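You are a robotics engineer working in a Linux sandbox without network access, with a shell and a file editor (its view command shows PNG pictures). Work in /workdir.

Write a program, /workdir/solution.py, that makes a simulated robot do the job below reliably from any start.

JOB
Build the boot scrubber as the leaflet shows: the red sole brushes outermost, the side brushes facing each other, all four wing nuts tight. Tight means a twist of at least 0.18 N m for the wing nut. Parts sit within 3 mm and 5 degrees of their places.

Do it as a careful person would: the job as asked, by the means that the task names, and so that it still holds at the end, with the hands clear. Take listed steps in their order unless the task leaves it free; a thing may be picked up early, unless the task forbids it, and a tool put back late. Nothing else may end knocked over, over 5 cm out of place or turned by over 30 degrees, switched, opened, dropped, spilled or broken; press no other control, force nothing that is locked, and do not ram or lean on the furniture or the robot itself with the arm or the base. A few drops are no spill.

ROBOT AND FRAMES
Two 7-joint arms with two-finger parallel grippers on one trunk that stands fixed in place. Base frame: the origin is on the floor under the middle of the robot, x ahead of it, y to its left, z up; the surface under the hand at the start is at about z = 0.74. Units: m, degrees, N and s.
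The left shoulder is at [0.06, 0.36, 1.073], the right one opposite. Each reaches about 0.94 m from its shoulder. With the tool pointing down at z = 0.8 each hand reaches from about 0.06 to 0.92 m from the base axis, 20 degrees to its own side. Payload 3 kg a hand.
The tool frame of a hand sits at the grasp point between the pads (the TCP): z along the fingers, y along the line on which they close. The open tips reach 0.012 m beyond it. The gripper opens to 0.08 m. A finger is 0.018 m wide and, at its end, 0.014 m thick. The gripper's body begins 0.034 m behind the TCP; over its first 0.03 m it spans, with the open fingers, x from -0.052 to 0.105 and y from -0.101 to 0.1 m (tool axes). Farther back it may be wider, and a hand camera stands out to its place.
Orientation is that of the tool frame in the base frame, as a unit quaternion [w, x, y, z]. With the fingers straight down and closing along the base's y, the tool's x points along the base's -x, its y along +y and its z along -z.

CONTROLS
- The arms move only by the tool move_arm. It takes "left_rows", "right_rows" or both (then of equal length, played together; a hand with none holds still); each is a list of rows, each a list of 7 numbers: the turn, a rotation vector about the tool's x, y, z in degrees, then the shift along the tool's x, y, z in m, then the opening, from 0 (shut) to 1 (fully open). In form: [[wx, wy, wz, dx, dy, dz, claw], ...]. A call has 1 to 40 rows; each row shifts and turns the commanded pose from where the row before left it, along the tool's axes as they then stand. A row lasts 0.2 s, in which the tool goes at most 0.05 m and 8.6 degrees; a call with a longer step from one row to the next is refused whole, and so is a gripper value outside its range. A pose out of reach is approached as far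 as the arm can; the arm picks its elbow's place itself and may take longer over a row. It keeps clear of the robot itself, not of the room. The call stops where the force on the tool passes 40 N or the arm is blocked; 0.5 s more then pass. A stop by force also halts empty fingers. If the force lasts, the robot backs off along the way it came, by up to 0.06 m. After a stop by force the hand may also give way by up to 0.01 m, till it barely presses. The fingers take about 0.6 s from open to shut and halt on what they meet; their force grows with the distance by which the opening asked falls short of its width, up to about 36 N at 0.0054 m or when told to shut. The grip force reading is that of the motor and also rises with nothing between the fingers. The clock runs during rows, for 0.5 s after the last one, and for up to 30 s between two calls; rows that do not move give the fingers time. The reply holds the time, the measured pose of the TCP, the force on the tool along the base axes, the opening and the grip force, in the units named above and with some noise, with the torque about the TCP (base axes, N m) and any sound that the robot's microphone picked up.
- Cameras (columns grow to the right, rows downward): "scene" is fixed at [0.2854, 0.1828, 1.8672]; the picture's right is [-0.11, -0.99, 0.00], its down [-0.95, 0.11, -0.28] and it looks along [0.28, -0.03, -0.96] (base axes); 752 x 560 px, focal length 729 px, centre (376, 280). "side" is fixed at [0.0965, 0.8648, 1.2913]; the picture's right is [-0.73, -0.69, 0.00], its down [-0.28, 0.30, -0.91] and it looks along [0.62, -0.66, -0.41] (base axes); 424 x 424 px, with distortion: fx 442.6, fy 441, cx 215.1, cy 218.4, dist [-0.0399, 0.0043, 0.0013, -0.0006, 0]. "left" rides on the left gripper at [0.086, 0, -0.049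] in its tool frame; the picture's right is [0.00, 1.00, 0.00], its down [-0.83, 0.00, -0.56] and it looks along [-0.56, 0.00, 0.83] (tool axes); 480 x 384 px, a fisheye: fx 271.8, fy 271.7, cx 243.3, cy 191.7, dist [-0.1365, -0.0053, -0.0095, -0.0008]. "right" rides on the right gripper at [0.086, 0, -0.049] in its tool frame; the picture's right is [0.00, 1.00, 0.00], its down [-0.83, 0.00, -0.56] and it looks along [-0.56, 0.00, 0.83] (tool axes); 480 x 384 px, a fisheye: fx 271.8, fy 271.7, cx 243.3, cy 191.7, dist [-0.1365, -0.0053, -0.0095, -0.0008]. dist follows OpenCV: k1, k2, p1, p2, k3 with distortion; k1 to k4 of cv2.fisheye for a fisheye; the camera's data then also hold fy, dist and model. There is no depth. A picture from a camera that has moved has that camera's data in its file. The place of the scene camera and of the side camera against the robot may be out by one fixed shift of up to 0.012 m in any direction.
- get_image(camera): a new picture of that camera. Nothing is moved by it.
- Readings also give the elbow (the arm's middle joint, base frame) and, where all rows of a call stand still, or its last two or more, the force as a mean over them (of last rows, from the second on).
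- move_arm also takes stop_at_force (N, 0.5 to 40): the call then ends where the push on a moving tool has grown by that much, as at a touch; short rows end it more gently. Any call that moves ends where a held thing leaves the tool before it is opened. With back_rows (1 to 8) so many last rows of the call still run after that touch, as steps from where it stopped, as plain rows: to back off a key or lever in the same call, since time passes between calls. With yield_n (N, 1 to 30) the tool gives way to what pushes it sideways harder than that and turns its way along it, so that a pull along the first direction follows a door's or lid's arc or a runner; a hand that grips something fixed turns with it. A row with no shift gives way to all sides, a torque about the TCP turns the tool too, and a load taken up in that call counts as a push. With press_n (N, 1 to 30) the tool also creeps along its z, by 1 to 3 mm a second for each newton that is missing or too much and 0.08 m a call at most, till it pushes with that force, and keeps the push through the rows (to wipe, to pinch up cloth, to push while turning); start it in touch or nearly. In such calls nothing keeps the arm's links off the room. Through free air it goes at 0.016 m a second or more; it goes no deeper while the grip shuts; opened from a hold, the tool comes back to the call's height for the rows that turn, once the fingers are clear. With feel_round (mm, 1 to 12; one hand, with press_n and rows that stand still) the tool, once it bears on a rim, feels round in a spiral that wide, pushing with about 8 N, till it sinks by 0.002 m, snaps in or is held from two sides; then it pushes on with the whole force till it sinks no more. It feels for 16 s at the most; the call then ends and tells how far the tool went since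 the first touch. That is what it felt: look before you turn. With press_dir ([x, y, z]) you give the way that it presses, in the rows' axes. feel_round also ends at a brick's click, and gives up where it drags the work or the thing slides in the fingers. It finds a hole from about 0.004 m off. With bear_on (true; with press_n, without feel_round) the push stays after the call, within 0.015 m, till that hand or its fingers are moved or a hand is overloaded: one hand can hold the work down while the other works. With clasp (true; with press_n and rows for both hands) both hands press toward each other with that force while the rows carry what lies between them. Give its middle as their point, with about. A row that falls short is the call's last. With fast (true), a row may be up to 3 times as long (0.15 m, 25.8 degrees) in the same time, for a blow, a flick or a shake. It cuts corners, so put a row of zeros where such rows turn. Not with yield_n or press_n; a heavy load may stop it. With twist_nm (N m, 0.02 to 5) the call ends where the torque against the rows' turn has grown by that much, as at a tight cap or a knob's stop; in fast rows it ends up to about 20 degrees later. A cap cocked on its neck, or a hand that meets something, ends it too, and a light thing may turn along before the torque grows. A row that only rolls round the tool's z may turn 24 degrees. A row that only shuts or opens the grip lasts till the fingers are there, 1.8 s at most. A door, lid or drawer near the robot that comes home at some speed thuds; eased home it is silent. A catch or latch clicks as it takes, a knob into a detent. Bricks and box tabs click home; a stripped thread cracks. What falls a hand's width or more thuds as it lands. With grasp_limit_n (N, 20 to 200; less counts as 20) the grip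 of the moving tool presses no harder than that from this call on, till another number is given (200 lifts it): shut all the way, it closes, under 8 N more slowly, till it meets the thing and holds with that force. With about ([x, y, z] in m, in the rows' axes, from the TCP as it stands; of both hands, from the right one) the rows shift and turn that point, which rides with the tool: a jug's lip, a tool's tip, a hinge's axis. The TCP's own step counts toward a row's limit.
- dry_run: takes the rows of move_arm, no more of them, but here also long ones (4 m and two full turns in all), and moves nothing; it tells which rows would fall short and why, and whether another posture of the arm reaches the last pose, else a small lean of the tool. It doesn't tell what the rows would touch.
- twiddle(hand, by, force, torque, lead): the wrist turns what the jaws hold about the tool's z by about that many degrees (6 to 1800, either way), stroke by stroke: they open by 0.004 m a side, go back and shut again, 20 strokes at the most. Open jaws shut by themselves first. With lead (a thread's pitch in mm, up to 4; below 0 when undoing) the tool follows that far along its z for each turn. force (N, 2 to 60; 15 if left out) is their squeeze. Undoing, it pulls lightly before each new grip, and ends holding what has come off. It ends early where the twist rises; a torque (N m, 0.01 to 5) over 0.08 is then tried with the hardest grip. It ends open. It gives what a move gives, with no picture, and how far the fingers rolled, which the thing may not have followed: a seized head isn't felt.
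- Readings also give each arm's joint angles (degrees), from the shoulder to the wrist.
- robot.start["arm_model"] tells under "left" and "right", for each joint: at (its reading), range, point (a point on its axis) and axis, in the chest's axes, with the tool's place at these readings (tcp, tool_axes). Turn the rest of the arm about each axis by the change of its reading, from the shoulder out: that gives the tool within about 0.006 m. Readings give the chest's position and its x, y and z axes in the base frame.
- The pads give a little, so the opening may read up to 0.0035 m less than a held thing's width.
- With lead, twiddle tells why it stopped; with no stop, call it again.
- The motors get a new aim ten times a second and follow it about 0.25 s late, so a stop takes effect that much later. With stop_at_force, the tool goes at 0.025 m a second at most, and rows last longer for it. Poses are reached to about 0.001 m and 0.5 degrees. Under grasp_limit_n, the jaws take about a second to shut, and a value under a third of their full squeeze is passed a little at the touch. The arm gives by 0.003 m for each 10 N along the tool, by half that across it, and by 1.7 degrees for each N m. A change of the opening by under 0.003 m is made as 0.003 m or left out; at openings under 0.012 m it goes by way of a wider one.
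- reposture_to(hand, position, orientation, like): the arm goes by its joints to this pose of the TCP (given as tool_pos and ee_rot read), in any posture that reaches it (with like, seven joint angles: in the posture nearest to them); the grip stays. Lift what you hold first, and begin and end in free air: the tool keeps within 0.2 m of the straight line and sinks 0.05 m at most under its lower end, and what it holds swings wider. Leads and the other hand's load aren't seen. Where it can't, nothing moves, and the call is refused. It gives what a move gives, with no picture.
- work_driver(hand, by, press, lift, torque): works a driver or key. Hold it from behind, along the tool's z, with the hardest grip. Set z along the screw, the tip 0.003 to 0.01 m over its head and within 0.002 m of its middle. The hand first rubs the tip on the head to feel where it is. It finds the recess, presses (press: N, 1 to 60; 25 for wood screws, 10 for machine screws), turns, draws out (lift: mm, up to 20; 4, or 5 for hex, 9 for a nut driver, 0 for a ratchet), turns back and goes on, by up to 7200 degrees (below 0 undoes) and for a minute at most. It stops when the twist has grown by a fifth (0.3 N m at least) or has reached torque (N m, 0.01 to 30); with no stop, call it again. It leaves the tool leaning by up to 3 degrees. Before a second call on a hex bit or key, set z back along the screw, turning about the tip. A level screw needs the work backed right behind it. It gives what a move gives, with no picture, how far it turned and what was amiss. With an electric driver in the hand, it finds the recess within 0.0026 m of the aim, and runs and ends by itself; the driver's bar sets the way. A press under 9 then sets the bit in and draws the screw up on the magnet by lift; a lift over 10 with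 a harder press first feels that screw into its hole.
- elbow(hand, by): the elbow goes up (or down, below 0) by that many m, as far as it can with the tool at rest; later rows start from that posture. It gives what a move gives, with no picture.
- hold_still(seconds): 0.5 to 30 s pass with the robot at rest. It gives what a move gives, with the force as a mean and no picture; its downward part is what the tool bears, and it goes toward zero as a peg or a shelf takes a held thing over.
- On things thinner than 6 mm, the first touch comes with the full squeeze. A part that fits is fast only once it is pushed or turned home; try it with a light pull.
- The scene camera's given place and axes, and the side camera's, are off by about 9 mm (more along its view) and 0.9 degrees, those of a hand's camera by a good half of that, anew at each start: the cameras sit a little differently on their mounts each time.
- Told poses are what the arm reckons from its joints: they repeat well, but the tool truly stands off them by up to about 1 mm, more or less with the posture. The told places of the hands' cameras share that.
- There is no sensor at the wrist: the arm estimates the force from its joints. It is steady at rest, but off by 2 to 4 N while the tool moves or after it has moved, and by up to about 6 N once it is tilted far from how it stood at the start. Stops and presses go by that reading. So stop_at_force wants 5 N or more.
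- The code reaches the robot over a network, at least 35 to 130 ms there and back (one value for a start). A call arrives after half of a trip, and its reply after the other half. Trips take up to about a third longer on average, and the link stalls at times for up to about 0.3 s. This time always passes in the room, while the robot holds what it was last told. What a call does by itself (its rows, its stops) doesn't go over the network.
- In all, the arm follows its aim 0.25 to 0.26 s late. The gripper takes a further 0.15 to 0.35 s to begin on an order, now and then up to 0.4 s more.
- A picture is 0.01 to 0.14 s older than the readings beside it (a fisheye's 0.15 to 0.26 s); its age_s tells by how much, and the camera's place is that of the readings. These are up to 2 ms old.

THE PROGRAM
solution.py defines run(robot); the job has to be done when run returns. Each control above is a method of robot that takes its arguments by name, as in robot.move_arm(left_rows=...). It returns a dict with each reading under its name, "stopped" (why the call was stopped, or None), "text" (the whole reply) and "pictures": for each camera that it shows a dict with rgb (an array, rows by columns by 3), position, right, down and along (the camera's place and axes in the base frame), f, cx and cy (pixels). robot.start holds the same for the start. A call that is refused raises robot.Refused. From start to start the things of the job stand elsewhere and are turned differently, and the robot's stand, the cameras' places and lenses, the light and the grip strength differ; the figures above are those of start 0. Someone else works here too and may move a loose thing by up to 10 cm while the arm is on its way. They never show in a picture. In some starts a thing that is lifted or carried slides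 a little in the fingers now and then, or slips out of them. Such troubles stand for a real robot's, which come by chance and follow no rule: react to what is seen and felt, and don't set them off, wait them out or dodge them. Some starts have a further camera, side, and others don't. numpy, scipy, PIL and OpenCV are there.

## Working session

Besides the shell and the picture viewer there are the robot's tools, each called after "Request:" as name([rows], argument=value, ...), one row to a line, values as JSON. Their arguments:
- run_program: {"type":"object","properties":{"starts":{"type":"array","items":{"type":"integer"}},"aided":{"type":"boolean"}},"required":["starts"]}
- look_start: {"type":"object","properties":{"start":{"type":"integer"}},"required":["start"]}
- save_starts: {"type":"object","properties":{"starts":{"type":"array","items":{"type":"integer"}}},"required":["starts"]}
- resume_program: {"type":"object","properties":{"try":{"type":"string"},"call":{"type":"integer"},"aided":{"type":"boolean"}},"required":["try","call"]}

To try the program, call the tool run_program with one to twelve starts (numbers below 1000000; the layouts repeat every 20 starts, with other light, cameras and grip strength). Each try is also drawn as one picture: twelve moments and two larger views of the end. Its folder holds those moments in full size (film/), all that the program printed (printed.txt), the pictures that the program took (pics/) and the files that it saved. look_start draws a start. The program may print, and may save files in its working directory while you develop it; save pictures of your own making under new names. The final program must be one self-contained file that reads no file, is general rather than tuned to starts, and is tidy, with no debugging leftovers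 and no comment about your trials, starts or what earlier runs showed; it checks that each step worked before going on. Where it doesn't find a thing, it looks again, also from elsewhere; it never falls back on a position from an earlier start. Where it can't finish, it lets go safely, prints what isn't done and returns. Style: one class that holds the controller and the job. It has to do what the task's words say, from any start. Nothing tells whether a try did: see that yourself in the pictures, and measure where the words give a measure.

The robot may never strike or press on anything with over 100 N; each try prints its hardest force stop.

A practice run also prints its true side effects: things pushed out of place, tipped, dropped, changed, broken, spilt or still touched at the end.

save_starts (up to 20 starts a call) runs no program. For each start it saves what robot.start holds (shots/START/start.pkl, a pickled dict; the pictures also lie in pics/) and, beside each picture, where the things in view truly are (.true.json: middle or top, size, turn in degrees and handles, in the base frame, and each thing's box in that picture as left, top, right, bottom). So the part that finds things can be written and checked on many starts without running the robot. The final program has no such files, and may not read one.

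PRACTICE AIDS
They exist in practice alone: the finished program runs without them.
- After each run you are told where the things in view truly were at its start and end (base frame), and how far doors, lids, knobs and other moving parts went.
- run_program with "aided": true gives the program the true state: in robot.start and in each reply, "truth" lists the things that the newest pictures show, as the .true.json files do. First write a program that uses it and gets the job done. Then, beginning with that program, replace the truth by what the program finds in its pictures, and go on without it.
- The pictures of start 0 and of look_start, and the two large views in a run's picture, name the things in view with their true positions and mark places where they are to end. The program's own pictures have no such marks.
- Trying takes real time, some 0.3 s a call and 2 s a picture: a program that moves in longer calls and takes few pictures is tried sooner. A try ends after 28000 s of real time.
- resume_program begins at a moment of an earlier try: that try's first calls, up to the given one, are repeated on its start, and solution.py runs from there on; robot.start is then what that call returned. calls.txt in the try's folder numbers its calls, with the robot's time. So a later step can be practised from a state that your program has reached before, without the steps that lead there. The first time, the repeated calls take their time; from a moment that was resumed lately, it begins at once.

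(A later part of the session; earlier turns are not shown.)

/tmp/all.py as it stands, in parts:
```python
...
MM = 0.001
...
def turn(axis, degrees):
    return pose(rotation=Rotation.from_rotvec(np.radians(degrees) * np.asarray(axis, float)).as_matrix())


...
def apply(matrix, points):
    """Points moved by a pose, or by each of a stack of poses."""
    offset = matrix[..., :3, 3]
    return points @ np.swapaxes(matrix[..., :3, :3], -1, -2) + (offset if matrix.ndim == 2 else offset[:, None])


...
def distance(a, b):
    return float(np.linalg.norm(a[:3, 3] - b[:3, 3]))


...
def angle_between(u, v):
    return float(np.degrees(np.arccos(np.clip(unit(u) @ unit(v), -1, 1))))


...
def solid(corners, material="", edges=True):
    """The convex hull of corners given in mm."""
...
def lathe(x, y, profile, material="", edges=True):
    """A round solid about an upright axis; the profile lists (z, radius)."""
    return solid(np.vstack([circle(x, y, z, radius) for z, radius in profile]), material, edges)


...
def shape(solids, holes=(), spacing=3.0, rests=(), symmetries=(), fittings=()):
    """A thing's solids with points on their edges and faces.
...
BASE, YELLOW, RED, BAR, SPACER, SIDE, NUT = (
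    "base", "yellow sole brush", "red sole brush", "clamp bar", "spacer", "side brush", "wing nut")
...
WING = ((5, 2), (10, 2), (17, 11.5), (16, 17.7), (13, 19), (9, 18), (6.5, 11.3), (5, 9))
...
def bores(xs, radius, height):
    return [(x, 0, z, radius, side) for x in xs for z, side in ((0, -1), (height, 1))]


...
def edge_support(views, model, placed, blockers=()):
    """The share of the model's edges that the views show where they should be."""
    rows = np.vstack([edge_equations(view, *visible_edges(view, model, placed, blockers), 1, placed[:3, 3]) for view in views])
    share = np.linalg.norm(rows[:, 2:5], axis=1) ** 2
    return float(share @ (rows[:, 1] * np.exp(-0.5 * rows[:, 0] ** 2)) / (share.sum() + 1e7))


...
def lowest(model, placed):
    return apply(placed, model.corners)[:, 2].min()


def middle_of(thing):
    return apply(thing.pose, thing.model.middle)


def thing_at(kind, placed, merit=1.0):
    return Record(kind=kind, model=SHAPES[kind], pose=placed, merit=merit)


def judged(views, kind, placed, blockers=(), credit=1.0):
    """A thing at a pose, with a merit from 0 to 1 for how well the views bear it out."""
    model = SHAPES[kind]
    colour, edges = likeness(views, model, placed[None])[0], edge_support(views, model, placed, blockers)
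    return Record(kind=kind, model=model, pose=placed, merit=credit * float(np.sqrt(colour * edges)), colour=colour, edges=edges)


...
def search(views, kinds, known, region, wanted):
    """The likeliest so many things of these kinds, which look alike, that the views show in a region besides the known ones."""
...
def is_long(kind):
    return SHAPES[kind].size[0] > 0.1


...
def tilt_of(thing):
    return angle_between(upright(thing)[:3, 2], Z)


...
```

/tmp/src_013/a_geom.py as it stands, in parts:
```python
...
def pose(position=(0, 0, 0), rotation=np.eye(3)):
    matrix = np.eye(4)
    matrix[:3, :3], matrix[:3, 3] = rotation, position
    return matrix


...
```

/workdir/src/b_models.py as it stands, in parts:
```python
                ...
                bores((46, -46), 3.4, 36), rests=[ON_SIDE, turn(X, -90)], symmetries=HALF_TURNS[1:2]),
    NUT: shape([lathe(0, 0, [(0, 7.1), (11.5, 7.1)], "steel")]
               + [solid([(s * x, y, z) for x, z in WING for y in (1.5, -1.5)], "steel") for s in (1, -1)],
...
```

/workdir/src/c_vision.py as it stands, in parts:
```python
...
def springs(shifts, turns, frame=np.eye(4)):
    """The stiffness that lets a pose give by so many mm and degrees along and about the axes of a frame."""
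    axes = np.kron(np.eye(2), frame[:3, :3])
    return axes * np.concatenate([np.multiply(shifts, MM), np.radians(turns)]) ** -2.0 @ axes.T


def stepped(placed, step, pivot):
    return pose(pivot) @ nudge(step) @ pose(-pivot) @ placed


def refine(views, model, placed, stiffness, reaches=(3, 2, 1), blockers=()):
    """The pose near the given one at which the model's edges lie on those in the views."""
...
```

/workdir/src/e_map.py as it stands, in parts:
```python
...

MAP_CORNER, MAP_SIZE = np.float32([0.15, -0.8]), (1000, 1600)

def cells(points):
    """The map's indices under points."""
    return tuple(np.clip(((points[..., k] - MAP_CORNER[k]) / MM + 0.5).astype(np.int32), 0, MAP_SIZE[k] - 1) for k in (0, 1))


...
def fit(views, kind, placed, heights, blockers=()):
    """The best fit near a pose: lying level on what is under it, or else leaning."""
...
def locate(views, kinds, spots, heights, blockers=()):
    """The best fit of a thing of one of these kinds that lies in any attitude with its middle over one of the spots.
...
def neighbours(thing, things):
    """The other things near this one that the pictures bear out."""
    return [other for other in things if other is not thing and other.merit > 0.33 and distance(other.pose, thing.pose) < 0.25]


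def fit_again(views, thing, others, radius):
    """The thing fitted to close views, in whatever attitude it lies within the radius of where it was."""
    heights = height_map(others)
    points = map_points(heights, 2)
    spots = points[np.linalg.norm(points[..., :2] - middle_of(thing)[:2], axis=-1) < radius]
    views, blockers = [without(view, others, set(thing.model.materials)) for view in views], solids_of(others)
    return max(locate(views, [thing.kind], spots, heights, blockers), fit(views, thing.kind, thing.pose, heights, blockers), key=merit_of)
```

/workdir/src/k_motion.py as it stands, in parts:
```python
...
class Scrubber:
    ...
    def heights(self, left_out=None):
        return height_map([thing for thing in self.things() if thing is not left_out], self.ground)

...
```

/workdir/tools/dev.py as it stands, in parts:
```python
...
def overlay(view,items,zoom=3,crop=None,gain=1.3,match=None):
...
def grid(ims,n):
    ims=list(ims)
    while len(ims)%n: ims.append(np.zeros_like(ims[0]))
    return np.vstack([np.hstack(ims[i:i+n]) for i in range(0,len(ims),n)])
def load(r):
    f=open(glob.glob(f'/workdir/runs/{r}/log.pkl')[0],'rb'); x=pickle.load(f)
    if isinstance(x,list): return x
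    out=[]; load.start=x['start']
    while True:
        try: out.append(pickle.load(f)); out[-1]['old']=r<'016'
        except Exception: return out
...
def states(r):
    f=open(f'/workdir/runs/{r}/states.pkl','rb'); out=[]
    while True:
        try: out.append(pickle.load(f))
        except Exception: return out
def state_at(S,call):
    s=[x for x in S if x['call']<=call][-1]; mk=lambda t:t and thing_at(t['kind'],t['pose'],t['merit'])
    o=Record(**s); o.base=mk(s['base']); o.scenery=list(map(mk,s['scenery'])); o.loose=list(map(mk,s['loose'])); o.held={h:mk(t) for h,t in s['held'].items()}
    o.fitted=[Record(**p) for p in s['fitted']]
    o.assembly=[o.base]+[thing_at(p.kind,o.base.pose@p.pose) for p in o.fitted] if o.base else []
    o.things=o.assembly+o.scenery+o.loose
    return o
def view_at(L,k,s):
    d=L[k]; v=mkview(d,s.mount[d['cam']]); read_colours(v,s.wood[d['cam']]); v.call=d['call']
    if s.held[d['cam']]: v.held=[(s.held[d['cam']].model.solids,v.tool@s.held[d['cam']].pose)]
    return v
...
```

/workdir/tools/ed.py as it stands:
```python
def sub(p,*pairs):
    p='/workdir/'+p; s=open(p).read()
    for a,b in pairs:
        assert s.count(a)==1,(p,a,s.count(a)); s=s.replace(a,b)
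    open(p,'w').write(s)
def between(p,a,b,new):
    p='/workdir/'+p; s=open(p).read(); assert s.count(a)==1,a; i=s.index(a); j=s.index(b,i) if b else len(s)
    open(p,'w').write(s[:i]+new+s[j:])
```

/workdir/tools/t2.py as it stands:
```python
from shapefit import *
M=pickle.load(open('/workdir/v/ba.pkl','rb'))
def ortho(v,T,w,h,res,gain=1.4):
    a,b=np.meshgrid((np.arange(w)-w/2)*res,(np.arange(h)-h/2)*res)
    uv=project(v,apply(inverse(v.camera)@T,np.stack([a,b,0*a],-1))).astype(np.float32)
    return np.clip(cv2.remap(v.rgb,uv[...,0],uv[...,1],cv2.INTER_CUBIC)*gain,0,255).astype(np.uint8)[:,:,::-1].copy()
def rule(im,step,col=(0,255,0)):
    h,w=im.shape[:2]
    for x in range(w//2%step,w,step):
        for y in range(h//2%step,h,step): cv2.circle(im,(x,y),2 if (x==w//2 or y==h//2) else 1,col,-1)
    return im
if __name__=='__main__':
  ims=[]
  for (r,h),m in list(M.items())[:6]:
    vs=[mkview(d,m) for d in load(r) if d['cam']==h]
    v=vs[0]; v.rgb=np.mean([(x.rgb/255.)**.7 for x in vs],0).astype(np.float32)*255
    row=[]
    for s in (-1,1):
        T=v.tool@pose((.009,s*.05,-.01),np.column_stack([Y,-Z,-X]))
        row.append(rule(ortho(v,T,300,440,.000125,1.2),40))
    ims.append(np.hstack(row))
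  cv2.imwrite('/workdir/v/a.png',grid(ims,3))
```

View /workdir/v/a.png

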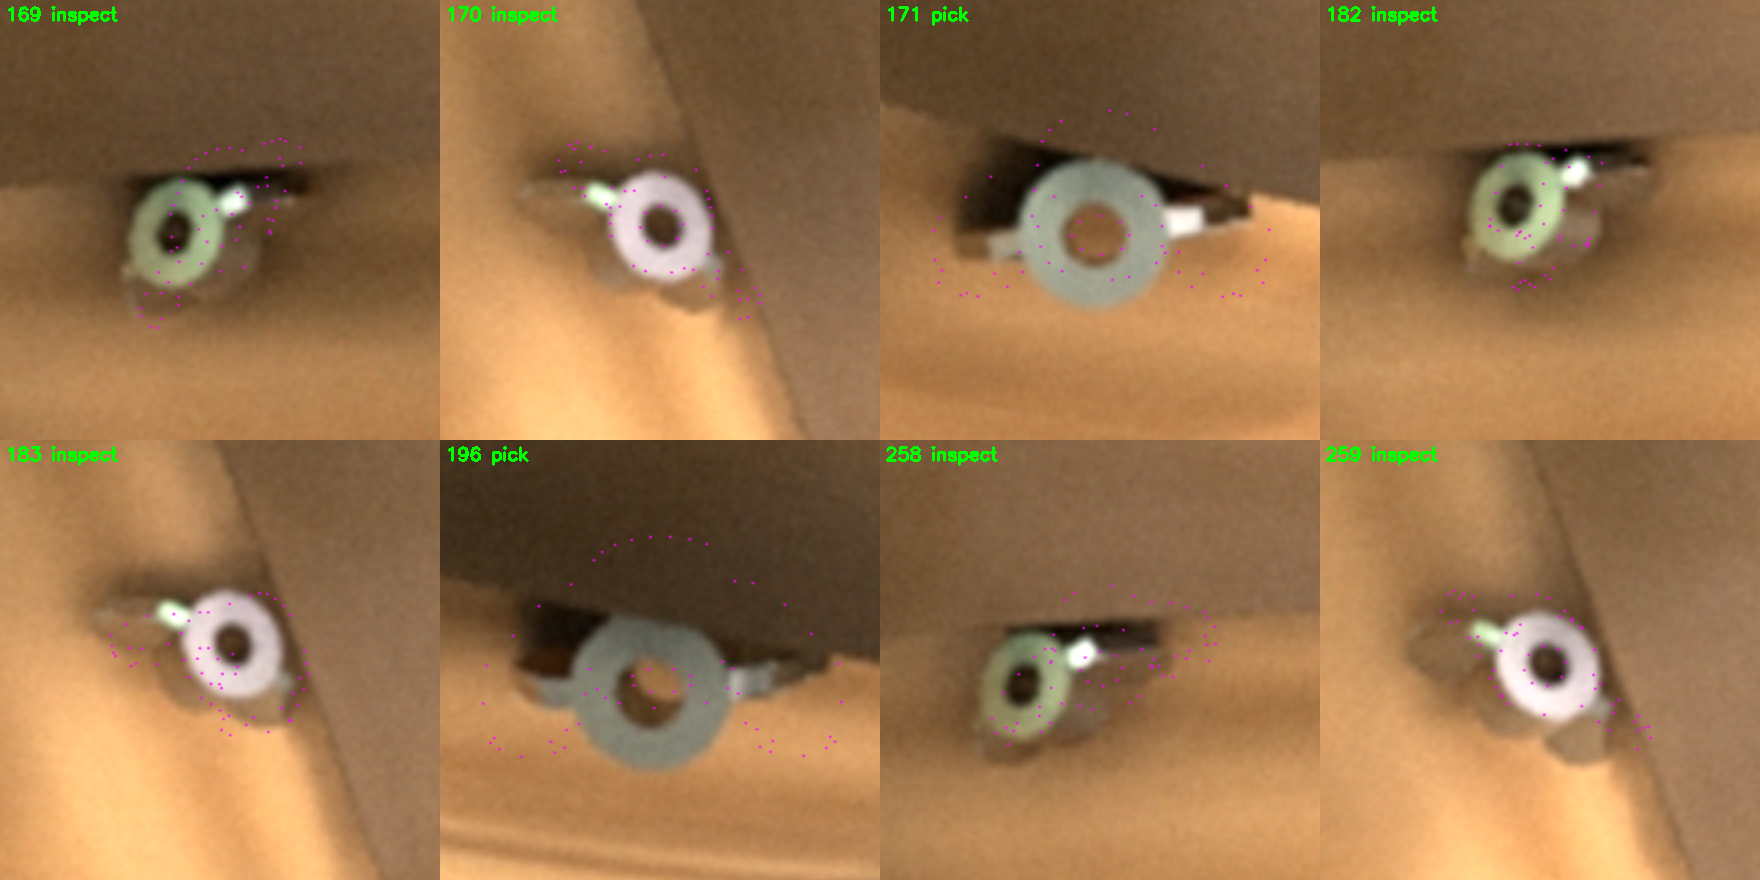

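```bash
cd /workdir && sed -n 60,190p src/a_geom.py; cat > /tmp/t.py <<'P'
exec(open('/workdir/tools/dev.py').read())
for run,k in (('015_start19',169),('015_start17',142)):
    L=load(run); S=states(run); s=state_at(S,L[k]['call']); V=[view_at(L,j,s) for j in (k,k+1)]
    t=[t for t in state_at(S,L[k+1]['call']+1).loose if t.kind==NUT][0]; m=t.model; print(len(m.points),len(m.patches))
    t0=time.time(); out=[]
    for R in Rotation.random(400,random_state=0).as_matrix():
        P=pose(middle_of(t),R)@pose(-m.middle)
        P=refine(V,m,P,springs((6,6,6),(20,20,20)),(8,6,4,3,2,1,1))
        out.append(judged(V,NUT,P))
    print(time.time()-t0)
    for f in sorted(out,key=lambda f:-f.edges)[:6]: print('%.2f %.2f %.2f'%(f.merit,f.colour,f.edges),middle_of(f)*1000,'axis',f.pose[:3,2],'wing',f.pose[:3,0],'low %.1f'%(1000*lowest(m,f.pose)))
P
python /tmp/t.py
```

```text
def rotation_vector(a, b):
    """The turn from pose a to pose b about a's axes, in degrees."""
    return Rotation.from_matrix(a[:3, :3].T @ b[:3, :3]).as_rotvec(degrees=True)


def distance(a, b):
    return float(np.linalg.norm(a[:3, 3] - b[:3, 3]))


def angle(a, b):
    return float(np.linalg.norm(rotation_vector(a, b)))


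def angle_between(u, v):
    return float(np.degrees(np.arccos(np.clip(unit(u) @ unit(v), -1, 1))))


def heading(vector):
    return float(np.degrees(np.arctan2(vector[1], vector[0])))


DOWN = turn(Y, 180)


# ---------------------------------------------------------------- shapes: unions of convex solids

def solid(corners, material="", edges=True):
    """The convex hull of corners given in mm."""
    corners = np.asarray(corners, float) * MM
    hull = ConvexHull(corners)
    planes = np.unique(hull.equations.round(7), axis=0)
    return Record(corners=corners, hull=hull, normals=planes[:, :3], offsets=planes[:, 3],
                  material=material, edges=edges, middle=corners.mean(0),
                  radius=np.linalg.norm(corners - corners.mean(0), axis=1).max())


def box(xs, ys, zs, material="", edges=True):
    return solid(list(product(xs, ys, zs)), material, edges)


def circle(x, y, z, radius, count=24):
    a = np.arange(count) * 2 * np.pi / count
    return np.column_stack([x + radius * np.cos(a), y + radius * np.sin(a), np.full(count, z)])


def lathe(x, y, profile, material="", edges=True):
    """A round solid about an upright axis; the profile lists (z, radius)."""
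    return solid(np.vstack([circle(x, y, z, radius) for z, radius in profile]), material, edges)


def depth_in(body, points):
    """How far points lie outside a solid (negative inside); too small only near its corners."""
    return (points @ body.normals.T + body.offsets).max(-1)


def edge_rows(solids, spacing):
    """Rows of point, tangent, the normals of both faces, whether the edge is a rounded one, and its solid."""
    rows = []
    for index, body in enumerate(solids):
        hull = body.hull
        for face, (corners, neighbours) in enumerate(zip(hull.simplices, hull.neighbors)):
            for k, other in enumerate(neighbours):
                n1, n2 = hull.equations[face, :3], hull.equations[other, :3]
                if other < face or n1 @ n2 > 0.9999 or not body.edges:
                    continue
                a, b = body.corners[np.delete(corners, k)]
                count = max(1, round(np.linalg.norm(b - a) / (spacing * MM)))
                rows += [[*(a + t * (b - a)), *unit(b - a), *n1, *n2, n1 @ n2 > 0.9, index] for t in (np.arange(count) + 0.5) / count]
    return exposed(solids, np.array(rows))


def face_rows(solids, count):
    """Rows like those of edges, for about that many points spread evenly over the faces."""
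    triangles = np.vstack([body.corners[body.hull.simplices] for body in solids])
    normals = np.vstack([body.hull.equations[:, :3] for body in solids])
    owners = np.concatenate([[index] * len(body.hull.simplices) for index, body in enumerate(solids)])
    areas = np.cumsum(np.linalg.norm(np.cross(triangles[:, 1] - triangles[:, 0], triangles[:, 2] - triangles[:, 0]), axis=1))
    which = np.searchsorted(areas, (np.arange(count) + 0.5) / count * areas[-1])
    u, v = (np.arange(count) * [[0.7548777], [0.5698403]] + 0.5) % 1
    points = (np.column_stack([1 - u ** 0.5, u ** 0.5 * v, u ** 0.5 * (1 - v)])[..., None] * triangles[which]).sum(1)
    return exposed(solids, np.column_stack([points, normals[which], normals[which], normals[which], np.zeros(count), owners[which]]))


def exposed(solids, rows):
    lifted = rows[:, :3] + 0.1 * MM * (rows[:, 6:9] + rows[:, 9:12])
    return rows[np.all([depth_in(body, lifted) > 0 for body in solids], axis=0)]


def shape(solids, holes=(), spacing=3.0, rests=(), symmetries=(), fittings=()):
    """A thing's solids with points on their edges and faces.

    Holes are (x, y, z, radius, +1 on top or -1 below), rests are the attitudes in which it can lie, symmetries are
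    the turns about its middle that leave it the same, and fittings are solids that count only as obstacles.
    """
    edges, faces = edge_rows(solids, spacing), face_rows(solids, 160)
    rim = edges[np.random.default_rng(0).permutation(len(edges))[:120]]
    rim[:, :3] += unit(rim[:, 6:9] + rim[:, 9:12]) * (spacing + 1) * MM
    patches = np.vstack([faces, rim])
    patches = patches[[bool(solids[int(index)].material) for index in patches[:, 13]]]
    for x, y, z, radius, side in holes:
        edges = np.vstack([edges] + [[*((np.array([x, y, z]) + radius * point) * MM), *np.cross(Z, point), *(side * Z), *(side * Z), 0, -1]
                                     for point in circle(0, 0, 0, 1, 16)])
    corners = np.vstack([body.corners for body in solids])
    middle = (corners.min(0) + corners.max(0)) / 2
    return Record(solids=solids, obstacles=[*solids, *fittings], corners=corners, middle=middle, size=np.ptp(corners, axis=0),
                  points=edges[:, :3], tangents=edges[:, 3:6], faces=(edges[:, 6:9], edges[:, 9:12]), rounded=edges[:, 12] > 0,
                  patches=patches.astype(np.float32), materials=[solids[int(index)].material for index in patches[:, 13]],
                  rests=[np.eye(4), *rests], symmetries=[pose(middle) @ s @ pose(-middle) for s in (np.eye(4), *symmetries)])


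def hidden_by(solids, eye, points, margin=0.0):
    """Which points cannot be seen from the eye; all in the frame of the solids."""
    hidden = np.zeros(len(points), bool)
    rays = points - eye
    lengths = np.linalg.norm(rays, axis=1)
    rays = rays / lengths[:, None]
    for body in solids:
        to_body = body.middle - eye
        near = np.flatnonzero(to_body @ to_body - (rays @ to_body) ** 2 < (body.radius + 2 * abs(margin)) ** 2)
        if len(near) == 0:
            continue
        slope = rays[near] @ body.normals.T
        slope[np.abs(slope) < 1e-9] = 1e-9
        crossing = (margin - body.offsets - body.normals @ eye) / slope
        enter = np.where(slope < 0, crossing, 0).max(1)
        leave = np.where(slope > 0, crossing, np.inf).min(1)
        hidden[near] |= (enter < leave) & (enter < lengths[near] - 0.5 * MM)
    return hidden
302 261
6.376553058624268
0.50 0.46 0.53 [ 850.39 -409.27  746.1 ] axis [ 0.33  0.38 -0.86] wing [ 0.47 -0.86 -0.19] low 734.7
0.46 0.43 0.50 [ 849.61 -407.97  747.65] axis [ 0.28  0.54 -0.79] wing [ 0.56 -0.76 -0.32] low 735.1
0.45 0.41 0.50 [ 849.87 -408.05  747.52] axis [ 0.3   0.53 -0.79] wing [-0.56  0.77  0.31] low 735.2
0.44 0.39 0.49 [ 850.19 -408.77  745.62] axis [ 0.29  0.42 -0.86] wing [-0.77  0.64  0.05] low 736.0
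0.44 0.41 0.47 [ 848.19 -411.92  752.66] axis [-0.24 -0.36  0.9 ] wing [ 0.62 -0.77 -0.14] low 741.0
0.44 0.41 0.47 [ 848.28 -411.98  752.79] axis [-0.26 -0.36  0.9 ] wing [ 0.62 -0.78 -0.13] low 741.1
302 261
6.754252195358276
0.52 0.55 0.50 [ 687.02 -481.94  746.02] axis [0.5  0.87 0.02] wing [-0.82  0.46  0.32] low 738.7
0.52 0.55 0.50 [ 686.9  -482.    746.14] axis [ 0.49  0.87 -0.  ] wing [-0.82  0.47  0.34] low 739.0
0.52 0.55 0.50 [ 687.37 -481.75  745.84] axis [0.5  0.86 0.1 ] wing [ 0.84 -0.45 -0.29] low 737.8
0.52 0.55 0.50 [ 687.45 -481.75  745.75] axis [0.5  0.86 0.09] wing [ 0.85 -0.46 -0.27] low 737.8
0.51 0.53 0.49 [ 687.09 -481.96  746.16] axis [0.5  0.87 0.04] wing [ 0.83 -0.47 -0.31] low 738.7
0.52 0.54 0.49 [ 687.12 -481.91  745.98] axis [0.5  0.86 0.05] wing [ 0.83 -0.47 -0.31] low 738.4
```

```bash
cd /workdir && cat > /tmp/t.py <<'P'
exec(open('/workdir/tools/dev.py').read())
run='015_start19'; L=load(run); S=states(run); ks=(169,170,171,196); s=state_at(S,L[169]['call']); V=[view_at(L,j,s) for j in ks]
t=[t for t in state_at(S,L[170]['call']+1).loose if t.kind==NUT][0]; m=t.model; out=[]
rng=np.random.default_rng(0)
for R in Rotation.random(2500,random_state=0).as_matrix():
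    if R[2,2]>-.5: continue
    P=pose(np.array([.849,-.41,.750])+rng.normal(size=3)*.002,R)@pose(-m.middle)
    P=refine(V,m,P,springs((6,6,6),(20,20,20)),(8,6,4,3,2,1,1))
    out.append(judged(V,NUT,P))
out.sort(key=lambda f:-f.edges)
for f in out[:6]: print('%.2f %.2f %.2f'%(f.merit,f.colour,f.edges),middle_of(f)*1000,'axis',f.pose[:3,2],'wing',f.pose[:3,0],'low %.1f'%(1000*lowest(m,f.pose)),judged(V[:2],NUT,f.pose).merit)
cv2.imwrite('/workdir/v/a.png',grid([overlay(v,[(m,out[0].pose)],6,(450,450),1.4) for v in V],4))
P
python /tmp/t.py
```

```text
0.49 0.50 0.48 [ 853.82 -408.44  747.58] axis [ 0.65  0.47 -0.6 ] wing [ 0.59 -0.81  0.01] low 740.6 0.38805025815963745
0.49 0.50 0.48 [ 853.83 -408.45  747.58] axis [ 0.65  0.47 -0.6 ] wing [ 0.59 -0.81  0.01] low 740.6 0.3870966136455536
0.49 0.50 0.48 [ 853.83 -408.41  747.6 ] axis [ 0.65  0.47 -0.59] wing [-0.59  0.81 -0.01] low 740.7 0.4034007489681244
0.46 0.48 0.43 [ 853.61 -408.43  749.28] axis [ 0.72  0.5  -0.48] wing [-0.62  0.78 -0.1 ] low 742.1 0.3444696068763733
0.46 0.51 0.40 [ 850.28 -411.52  749.73] axis [ 0.73  0.37 -0.58] wing [ 0.48 -0.87  0.04] low 742.5 0.28988778591156006
0.46 0.55 0.39 [ 852.59 -409.29  746.56] axis [ 0.53  0.38 -0.76] wing [ 0.53 -0.85 -0.05] low 737.8 0.4448467493057251
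```

View /workdir/v/a.png

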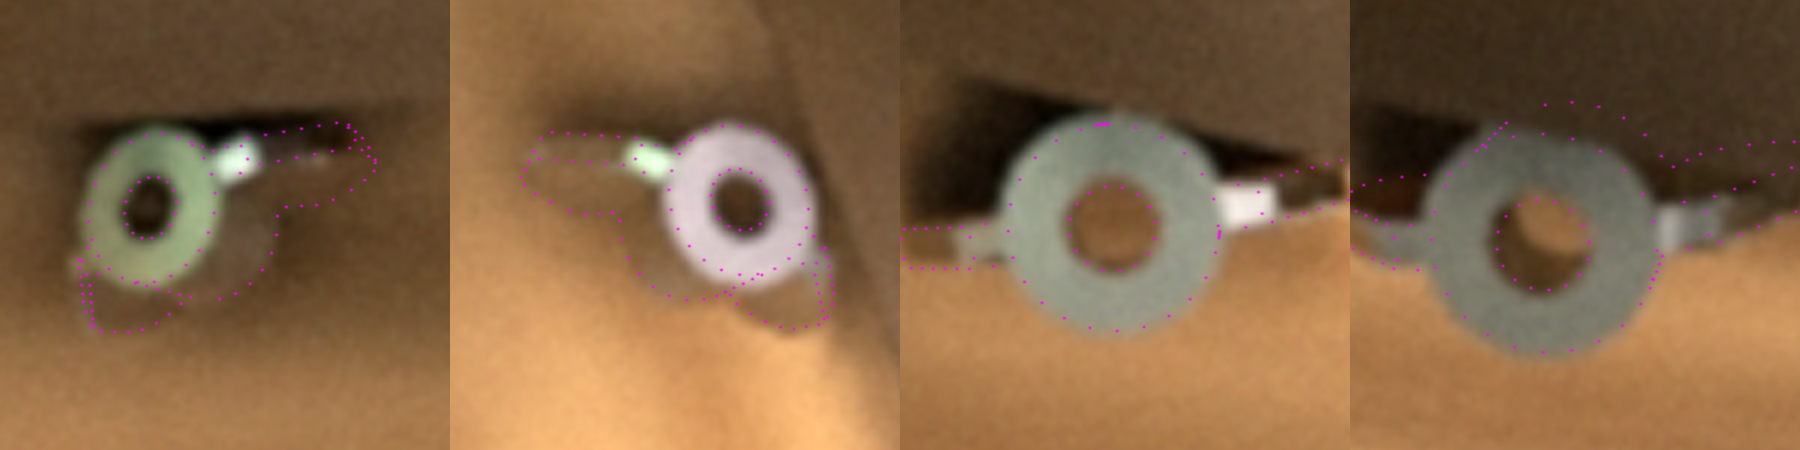

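```bash
cd /workdir && cat > tools/nutset.py <<'P'
"""collects the recorded inspections of small parts into v/small.pkl"""
exec(open('/workdir/tools/dev.py').read())
import os
out=[]
for run in [os.path.basename(r) for r in sorted(glob.glob('/workdir/runs/01[356789]_*'))]:
    L=load(run); S=states(run)
    for k in [k for k in range(len(L)-1) if L[k]['tag']=='inspect' and L[k+1]['tag']=='inspect' and L[k-1]['tag']!='inspect']:
        s=state_at(S,L[k]['call']); V=[view_at(L,j,s) for j in (k,k+1)]
        aim=lambda t:sum(angle_between(middle_of(t)-v.camera[:3,3],(v.camera@turn(X,7))[:3,2]) for v in V)
        t=min(s.loose,key=aim)
        if t.kind!=NUT: continue
        nxt=[x for x in S if x['call']>=L[k+1]['call']][0]
        after=[thing_at(**{'kind':x['kind'],'placed':x['pose'],'merit':x['merit']}) for x in nxt['loose'] if x['kind']==NUT]
        a=min(after,key=lambda a:distance(a.pose,t.pose))
        out.append((run,k,t.pose,a.pose,a.merit))
pickle.dump(out,open('/workdir/v/small.pkl','wb')); print(len(out),np.histogram([o[-1] for o in out],np.arange(.2,.85,.05)))
P
python tools/nutset.py; cat > /tmp/t.py <<'P'
exec(open('/workdir/tools/dev.py').read())
D=[o for o in pickle.load(open('/workdir/v/small.pkl','rb')) if o[-1]>.55 and o[0]>'015']
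items=[]; cache={}
for run,k,_,P,mer in D:
    if run not in cache: cache={run:(load(run),states(run))}
    L,S=cache[run]; s=state_at(S,L[k]['call']); V=[view_at(L,j,s) for j in (k,k+1)]
    if L[k+2]['tag']=='pick': V.append(view_at(L,k+2,s))
    for v in V: del v.colours
    items.append((V,P))
def build(p):
    W=np.array(p[5:]).reshape(-1,2)
    return shape([lathe(0,0,[(0,p[0]),(p[2],p[1])],'steel')]+[solid([(s*x,y,z) for x,z in W for y in (p[4],-p[4])],'steel') for s in (1,-1)],bores((0,),p[3],p[2]),2)
def score(p):
    m=build(p); r=[]
    for V,P in items:
        Q=refine(V,m,P,springs((2,2,.5),(5,5,5)),(1,1)); r.append(edge_support(V,m,Q))
    return np.mean(r)
p=[7.1,7.1,11.5,2.9,1.5,*np.ravel(WING)]; best=score(p); print(len(items),best)
for i,name in enumerate('rb rt h bore t'.split()):
    print(name,[(d,round(score([x+d*(j==i) for j,x in enumerate(p)]),3)) for d in (-.8,-.4,.4,.8)],flush=True)
P
python /tmp/t.py
```

```text
Traceback (most recent call last):
  File "/workdir/tools/nutset.py", line 12, in <module>
    nxt=[x for x in S if x['call']>=L[k+1]['call']][0]
        ~~~~~~~~~~~~~~~~~~~~~~~~~~~~~~~~~~~~~~~~~~~^^^
IndexError: list index out of range
Traceback (most recent call last):
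  File "/tmp/t.py", line 2, in <module>
    D=[o for o in pickle.load(open('/workdir/v/small.pkl','rb')) if o[-1]>.55 and o[0]>'015']
                              ~~~~^^^^^^^^^^^^^^^^^^^^^^^^^^^^^
FileNotFoundError: [Errno 2] No such file or directory: '/workdir/v/small.pkl'
```

```bash
cd /workdir && sed -i "s/nxt=\[x for x in S if x\['call'\]>=L\[k+1\]\['call'\]\]\[0\]/nxt=([x for x in S if x['call']>=L[k+1]['call']]+S[-1:])[0]/" tools/nutset.py && python tools/nutset.py && python /tmp/t.py
```

```text
146 (array([ 1,  2,  3, 16,  5,  4,  8, 11, 28, 43,  3,  1]), array([0.2 , 0.25, 0.3 , 0.35, 0.4 , 0.45, 0.5 , 0.55, 0.6 , 0.65, 0.7 , 0.75, 0.8 ]))
60 0.5554296390398806
rb [(-0.8, np.float64(0.535)), (-0.4, np.float64(0.547)), (0.4, np.float64(0.555)), (0.8, np.float64(0.545))]
rt [(-0.8, np.float64(0.486)), (-0.4, np.float64(0.514)), (0.4, np.float64(0.578)), (0.8, np.float64(0.553))]
h [(-0.8, np.float64(0.543)), (-0.4, np.float64(0.553)), (0.4, np.float64(0.551)), (0.8, np.float64(0.536))]
bore [(-0.8, np.float64(0.515)), (-0.4, np.float64(0.538)), (0.4, np.float64(0.546)), (0.8, np.float64(0.519))]
t [(-0.8, np.float64(0.511)), (-0.4, np.float64(0.544)), (0.4, np.float64(0.523)), (0.8, np.float64(0.478))]
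```

```bash
cd /workdir && python - <<'P'
s=open('/tmp/t.py').read()
s=s[:s.index("p=[7.1")]+'''
p=[7.5,7.5,11.5,2.9,1.5,*map(float,np.ravel(WING))]; best=score(p); print(best)
for step in (.8,.5,.3,.2):
    for i in range(len(p)):
        if i in (5,19,20): continue
        for d in (step,-step):
            q=list(p); q[i]+=d*(.4 if i<5 else 1); e=score(q)
            if e>best+.0004: p,best=q,e; break
    print(round(best,3),np.round(p,1),flush=True)
'''
open('/tmp/t2.py','w').write(s)
P
timeout 560 python /tmp/t2.py
```

```text
0.5771503079881377
0.585 [ 7.2  7.5 11.5  2.9  1.5  5.   2.  10.   2.  17.  11.5 16.  18.5 12.2 19.   9.  18.   6.5 11.3  5.   9. ]
0.589 [ 7.2  7.5 11.5  2.9  1.5  5.   2.   9.5  2.  17.  11.5 16.  18.5 12.2 18.5  9.  18.   6.  11.3  5.   9. ]
0.598 [ 7.2  7.5 11.5  3.   1.4  5.   2.   9.8  2.  17.  11.2 15.7 18.2 12.2 18.5  9.  18.   6.  11.3  5.   9. ]
0.603 [ 7.2  7.5 11.5  3.   1.5  5.   2.   9.8  2.2 17.  11.4 15.5 18.2 12.2 18.5  9.  18.   6.  11.3  5.   9. ]
```

```bash
cd /workdir && python - <<'P'
exec(open('/workdir/tools/ed.py').read())
sub('src/b_models.py',("lathe(0, 0, [(0, 7.1), (11.5, 7.1)], \"steel\")","lathe(0, 0, [(0, 7.4), (11.5, 7.4)], \"steel\")"))
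sub('src/e_map.py',('''    return max(locate(views, [thing.kind], spots, heights, blockers), fit(views, thing.kind, thing.pose, heights, blockers), key=merit_of)
''','''    found = max(locate(views, [thing.kind], spots, heights, blockers), fit(views, thing.kind, thing.pose, heights, blockers), key=merit_of)
    return found if found.merit > CLEARLY_SEEN or is_long(thing.kind) else fit_anyhow(views, found, heights, blockers)
'''),('''def fit_again(''','''def fit_anyhow(views, thing, heights, blockers):
    """The best fit of a small thing that may lean in any way: tries in all attitudes close in on the best of them."""
    random, model, fits = np.random.default_rng(0), thing.model, [thing]
    for count, spread in ((200, 2.0), (80, 0.4), (60, 0.2)):
        starts = sorted(fits, key=merit_of)[-8:]
        for index in range(count):
            start = starts[index % len(starts)]
            placed = stepped(start.pose, random.normal(size=6) * np.repeat([2 * MM, spread], 3), middle_of(start))
            placed = refine(views, model, placed, springs((5, 5, 3), (20, 20, 20)), (6, 4, 2, 1), blockers)
            points = apply(placed, model.corners)
            floating = abs((points[:, 2] - heights[cells(points)]).min())
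            fits.append(judged(views, thing.kind, placed, blockers, np.exp(-floating / 0.04)))
    return max(thing, *(fit(views, thing.kind, found.pose, heights, blockers) for found in sorted(fits, key=merit_of)[-5:]), key=merit_of)


def fit_again('''),('''MAP_CORNER, MAP_SIZE =''','''CLEARLY_SEEN = 0.52
MAP_CORNER, MAP_SIZE ='''))
P
cat > /tmp/t.py <<'P'
exec(open('/workdir/tools/dev.py').read())
cv2.setNumThreads(1)
D=[o for o in pickle.load(open('/workdir/v/small.pkl','rb')) if o[-1]<.52 and not (o[0]=='013_start19' and o[1]>200)]
D=[o for i,o in enumerate(D) if not (i>1 and D[i-2][0]==o[0] and distance(D[i-2][3],o[3])<.02)]
cache={}; ims=[]
for run,k,P0,P,mer in D[int(sys.argv[1])::2]:
    if run not in cache: cache={run:(load(run),states(run))}
    L,S=cache[run]; s=state_at(S,L[k]['call']); V=[view_at(L,j,s) for j in (k,k+1)]
    t=min(s.loose,key=lambda t:distance(t.pose,P0)); t0=time.time()
    CLEARLY_SEEN=0; f0=fit_again(V,t,neighbours(t,s.things),15*MM)
    CLEARLY_SEEN=.52; f=fit_again(V,t,neighbours(t,s.things),15*MM)
    print(run,k,'%.2f -> %.2f -> %.2f'%(mer,f0.merit,f.merit),'tilt %.0f -> %.0f'%(tilt_of(f0),tilt_of(f)),(middle_of(f)*1000).round(),'%.0fs'%(time.time()-t0),flush=True)
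    im=np.hstack([overlay(v,[(f.model,f.pose)],3,(200,200),1.4) for v in V]); cv2.putText(im,f'{run[:3]}_{run[9:]} {k} {f.merit:.2f}',(5,16),0,.5,(0,255,0),1); ims.append(im)
pickle.dump(ims,open(f'/tmp/ims{sys.argv[1]}.pkl','wb'))
P
export OMP_NUM_THREADS=1 OPENBLAS_NUM_THREADS=1; (python /tmp/t.py 0 > /tmp/o0 2>&1 & python /tmp/t.py 1 > /tmp/o1 2>&1; wait); sort /tmp/o0 /tmp/o1; python - <<'P'
exec(open('/workdir/tools/dev.py').read())
ims=sum((pickle.load(open(f'/tmp/ims{i}.pkl','rb')) for i in (0,1)),[]); cv2.imwrite('/workdir/v/a.png',grid(ims,5))
P
```

```text
013_start16 137 0.46 -> 0.67 -> 0.67 tilt 0 -> 0 [ 782. -518.  749.] 1s
013_start16 148 0.36 -> 0.42 -> 0.49 tilt 136 -> 138 [ 556. -515.  748.] 5s
013_start16 171 0.40 -> 0.37 -> 0.49 tilt 175 -> 138 [ 556. -516.  748.] 4s
013_start16 181 0.48 -> 0.52 -> 0.52 tilt 137 -> 137 [ 556. -516.  748.] 1s
013_start19 176 0.31 -> 0.33 -> 0.40 tilt 0 -> 27 [ 849. -412.  752.] 4s
013_start19 194 0.28 -> 0.39 -> 0.41 tilt 24 -> 25 [ 848. -412.  752.] 4s
013_start19 48 0.39 -> 0.43 -> 0.45 tilt 0 -> 0 [645.   5. 772.] 6s
013_start3 205 0.52 -> 0.57 -> 0.57 tilt 89 -> 89 [ 852. -190.  748.] 1s
013_start3 225 0.52 -> 0.62 -> 0.62 tilt 91 -> 91 [ 853. -190.  748.] 1s
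013_start8 146 0.40 -> 0.47 -> 0.56 tilt 83 -> 91 [ 854. -449.  747.] 4s
013_start8 170 0.39 -> 0.58 -> 0.58 tilt 90 -> 90 [ 853. -452.  748.] 1s
015_start13 135 0.50 -> 0.46 -> 0.50 tilt 90 -> 90 [ 807. -131.  747.] 6s
015_start17 161 0.33 -> 0.37 -> 0.40 tilt 171 -> 163 [ 719. -116.  776.] 6s
015_start17 173 0.34 -> 0.30 -> 0.36 tilt 131 -> 51 [ 689. -132.  841.] 7s
015_start17 210 0.38 -> 0.31 -> 0.40 tilt 90 -> 91 [ 686. -126.  841.] 8s
015_start17 222 0.38 -> 0.37 -> 0.37 tilt 90 -> 90 [ 684. -134.  843.] 8s
015_start19 169 0.39 -> 0.35 -> 0.42 tilt 0 -> 26 [ 848. -411.  752.] 4s
015_start19 182 0.29 -> 0.34 -> 0.40 tilt 10 -> 26 [ 849. -412.  752.] 4s
015_start19 233 0.38 -> 0.35 -> 0.42 tilt 0 -> 26 [ 849. -412.  752.] 4s
015_start19 246 0.23 -> 0.42 -> 0.44 tilt 25 -> 29 [ 847. -412.  752.] 4s
015_start3 158 0.38 -> 0.38 -> 0.53 tilt 90 -> 128 [ 658. -287.  756.] 4s
015_start9 208 0.52 -> 0.51 -> 0.53 tilt 0 -> 0 [ 702. -339.  758.] 4s
```

View /workdir/v/a.png

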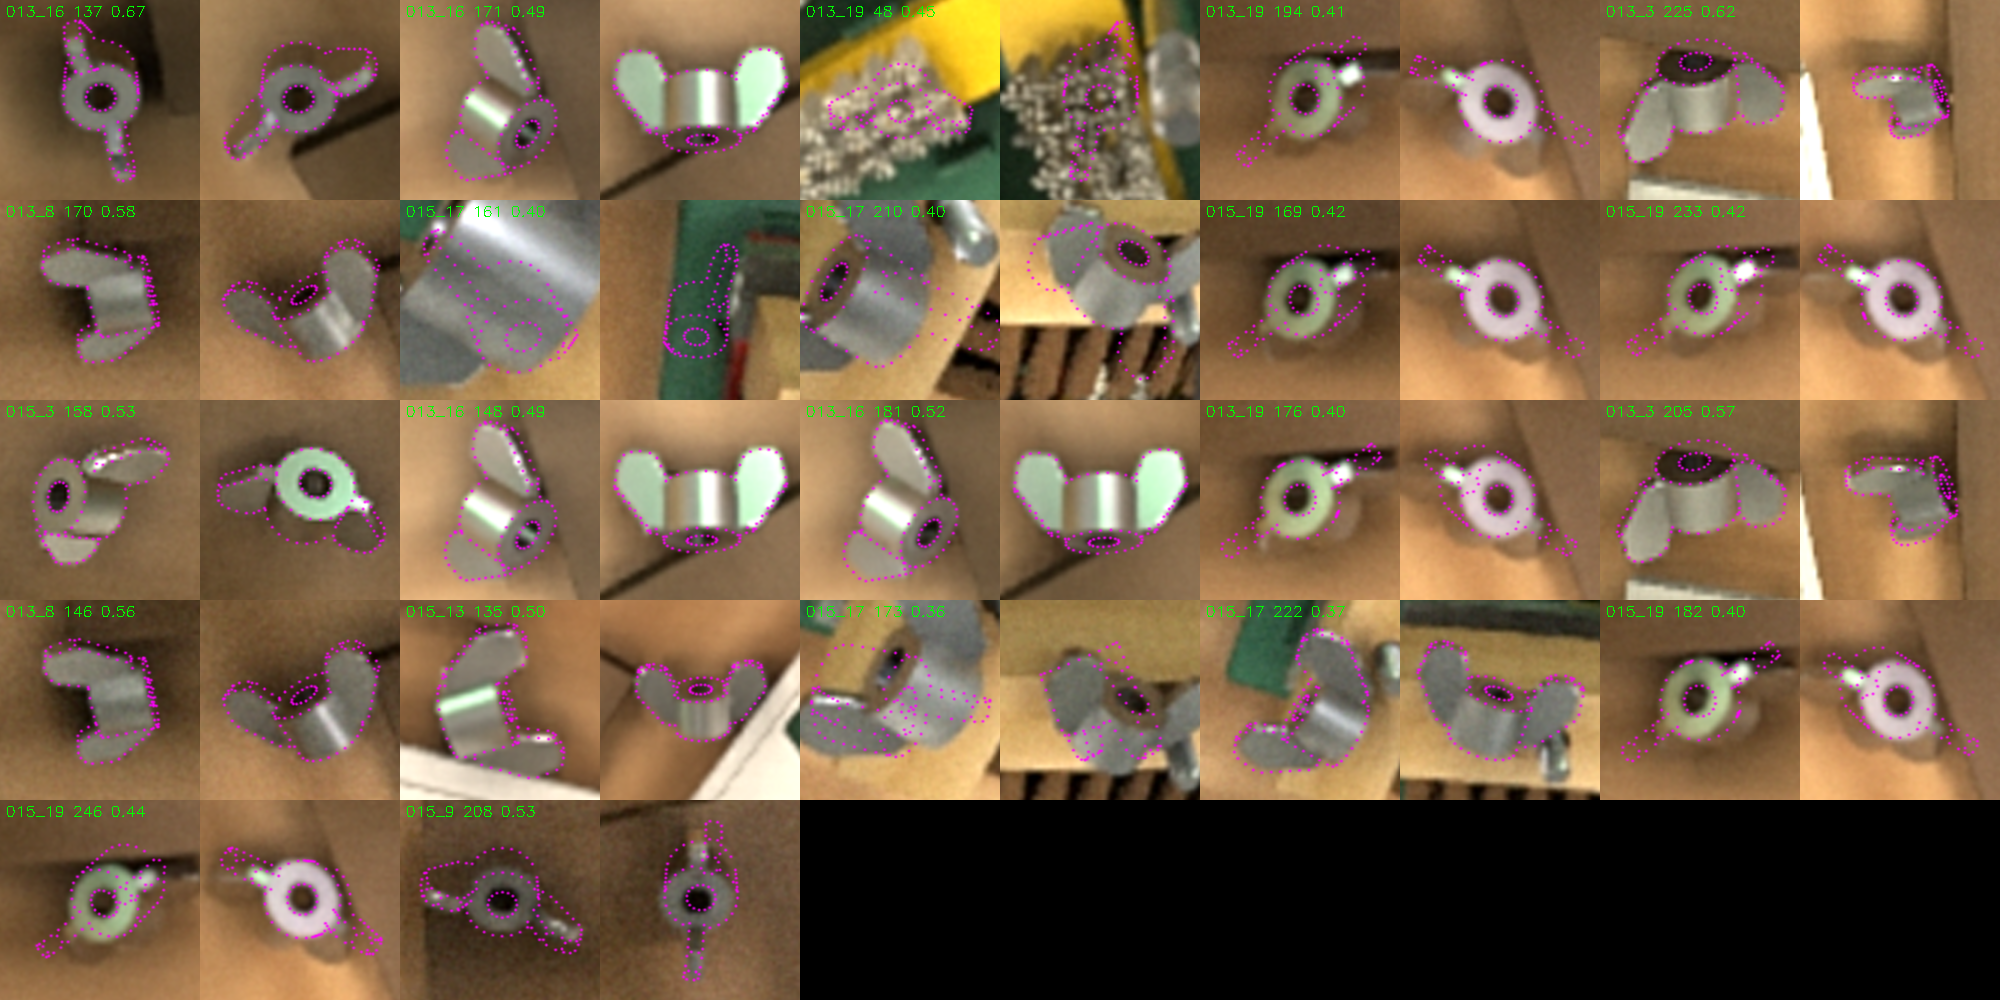

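```bash
cd /workdir/runs && python - <<'P'
import glob,re,numpy as np,collections
H=collections.defaultdict(list); F=[]; Hv=collections.defaultdict(list); Lo=collections.defaultdict(list)
for f in glob.glob('01[35]_*/out.txt'):
    kind=None
    for l in open(f):
        m=re.search(r' hold (\D+) ([\d.]+) ([\d.]+)',l)
        if m: kind=m[1]; H[kind].append(max(float(m[2]),float(m[3])))
        m=re.search(r' felt ([-\d.]+) \[([^\]]*)\]',l)
        if m: v=list(map(float,m[2].split())); F.append((kind[:4],round(float(m[1])),round(np.hypot(*v[:2]),1)))
        m=re.search(r'let go at ([-\d.]+)',l)
        if m: Lo[kind].append(float(m[1])-fall)
        m=re.search(r'fall ([-\d.]+)',l)
        if m: fall=float(m[1])
for k,v in H.items(): print(k,len(v),np.sort(v)[:8].round(2),np.median(v))
print(sorted(F))
for k,v in Lo.items(): print(k,np.sort(v)[[0,1,2,-4,-3,-2,-1]].round(1))
P
grep -n "Could not" -B3 015_start9/out.txt | grep -A1 -B3 "close as" | cut -c1-170; grep -B4 "cannot take" 015_start6/out.txt | cut -c1-170;  grep -B4 -A12 "not where" 015_start13/out.txt | cut -c1-150
```

```text
yellow sole brush 40 [0.   0.52 0.52 0.53 0.54 0.54 0.57 0.63] 0.6895
red sole brush 37 [0.53 0.54 0.59 0.6  0.62 0.65 0.66 0.66] 0.698
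clamp bar 49 [0.45 0.46 0.54 0.54 0.55 0.55 0.56 0.57] 0.632
spacer 64 [0.64 0.66 0.67 0.67 0.68 0.68 0.68 0.69] 0.8055000000000001
side brush 34 [0.28 0.29 0.29 0.29 0.31 0.36 0.43 0.44] 0.479
wing nut 59 [0.23 0.26 0.33 0.34 0.35 0.48 0.51 0.51] 0.66
[('clam', 14, np.float64(0.5)), ('clam', 17, np.float64(3.7)), ('clam', 19, np.float64(3.9)), ('clam', 20, np.float64(1.2)), ('clam', 21, np.float64(2.3)), ('red ', 8, np.float64(1.2)), ('red ', 9, np.float64(6.9)), ('red ', 10, np.float64(1.7)), ('side', -1, np.float64(2.0)), ('side', 0, np.float64(1.7)), ('side', 0, np.float64(2.5)), ('side', 1, np.float64(1.6)), ('spac', 20, np.float64(0.8)), ('spac', 20, np.float64(1.3)), ('spac', 21, np.float64(0.9)), ('wing', 3, np.float64(12.9)), ('wing', 4, np.float64(0.8)), ('wing', 4, np.float64(3.9)), ('wing', 5, np.float64(0.4)), ('wing', 5, np.float64(0.9)), ('wing', 5, np.float64(1.5)), ('wing', 5, np.float64(1.8)), ('wing', 5, np.float64(2.7)), ('wing', 5, np.float64(2.7)), ('wing', 6, np.float64(0.6)), ('wing', 6, np.float64(0.9)), ('wing', 6, np.float64(1.1)), ('wing', 6, np.float64(1.8)), ('wing', 6, np.float64(2.0)), ('wing', 6, np.float64(2.1)), ('wing', 6, np.float64(2.5)), ('wing', 7, np.float64(2.0)), ('wing', 7, np.float64(2.5)), ('wing', 7, np.float64(3.6)), ('wing', 12, np.float64(0.3))]
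yellow sole brush [-2.1 -0.6 -0.4  1.3  1.7  1.9  1.9]
red sole brush [-0.9 -0.7 -0.6  0.7  1.   1.6  2. ]
clamp bar [-12.8 -10.8 -10.1  33.   33.   33.6  43.1]
spacer [-5.1 -4.6 -3.8  1.4  1.8 28.7 29. ]
side brush [-1.2 -0.7 -0.5  1.6  1.7 30.2 30.6]
wing nut [-1.4 -0.   0.2  2.5  2.9  3.1  3.3]
236-1604 c785 p197 inspect wing nut 0.622 [ 683.4 -318.   755.8][ 52.3 -90.8 -90.8] moved 0.798
237-1604 c785 p197 plan right 37.749 4.4 [-7.9  0.  14.1][-86.6  86.6 -56.2] 0.05 None
238-1610 c788 p198 last look 0.315 [0.1 0.1 0. ][-0.   0.   0.8]
239:Could not fit a wing nut: the right hand did not close as it should.
474 c250 p73 sight spacer (0.63, '[0. 0. 0.][0. 0. 0.]') (0.59, '[ 0.  -0.1 -0.6][  0.    0.1 -10.4]')
474 c250 p73 ====== spacer 8 cpu 60
488 c254 p75 inspect spacer 0.645 [865.1 252.1 748.8][ 70.3 -67.8 -67.8] moved 1.666
488 c254 p75 plan left 45.326 6.2 [ 2.4  0.  16.2][-98.9 -98.9  44. ] 0.034 None
Could not fit a spacer: the left arm cannot take the spacer that way.
1330 c567 p121 sight wing nut (0.63, '[0. 0. 0.][0. 0. 0.]') (0.57, '[ 0.1  0.1 -0.7][ 0.2  0.1 -0.1]')
1344 c571 p123 inspect wing nut 0.63 [ 807.5 -151.7  747.3][ 50.3 -80.2 -56.6] moved 0.434
1344 c571 p123 push 22.05 [0. 1. 0.]
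1370 c579 p125 inspect wing nut 0.364 [ 809.7 -135.3  743.7][-46.3  -1.3 166.7] moved 14.191
Could not fit a wing nut: the wing nut is not where it was.
1401 c603 p133 survey ba65 le77 ma66 ma66 wi50 cpu 106
1416 c610 p135 base left [ 0.2  0.4 -0. ][-0.   0.   0.1] 0.545
1416 c610 p135 sight wing nut (0.19, '[0. 0. 0.][0. 0. 0.]') (0.18, '[-0.6  0.4  0. ][  0.   -0.  -11.3]')
1431 c616 p137 inspect wing nut 0.497 [ 812.6 -138.9  747.1][  33.6 -107.5 -107.5] moved 0.828
1431 c616 p137 plan right 69.768 19.871 [-11.4  -6.7  10.3][-90.3  17.8  -5.3] 0.023 None
1440 c619 p138 last look 0.443 [-0.2  0.  -0. ][ 0.  -0.  -0.1]
1464 c633 p140 base left [-0.2 -0.7 -0. ][0. 0. 0.] 0.564
1464 c633 p140 sight wing nut (0.19, '[0. 0. 0.][0. 0. 0.]') (0.18, '[ 0.  -0.5  0. ][ 0.   0.  11.6]')
1477 c640 p142 inspect wing nut 0.643 [ 643.  -279.9  755.8][ 52.2 -91.  -91. ] moved 14.156
1477 c640 p142 plan right 38.96 4.4 [-7.9  0.  14.1][-86.6  86.6 -56.2] 0.05 None
1483 c643 p143 last look 0.653 [0.1 0.1 0. ][-0.  -0.  -0.3]
1511 c658 p145 base left [ 0.4  0.7 -0. ][-0.  0.  0.] 0.538
```

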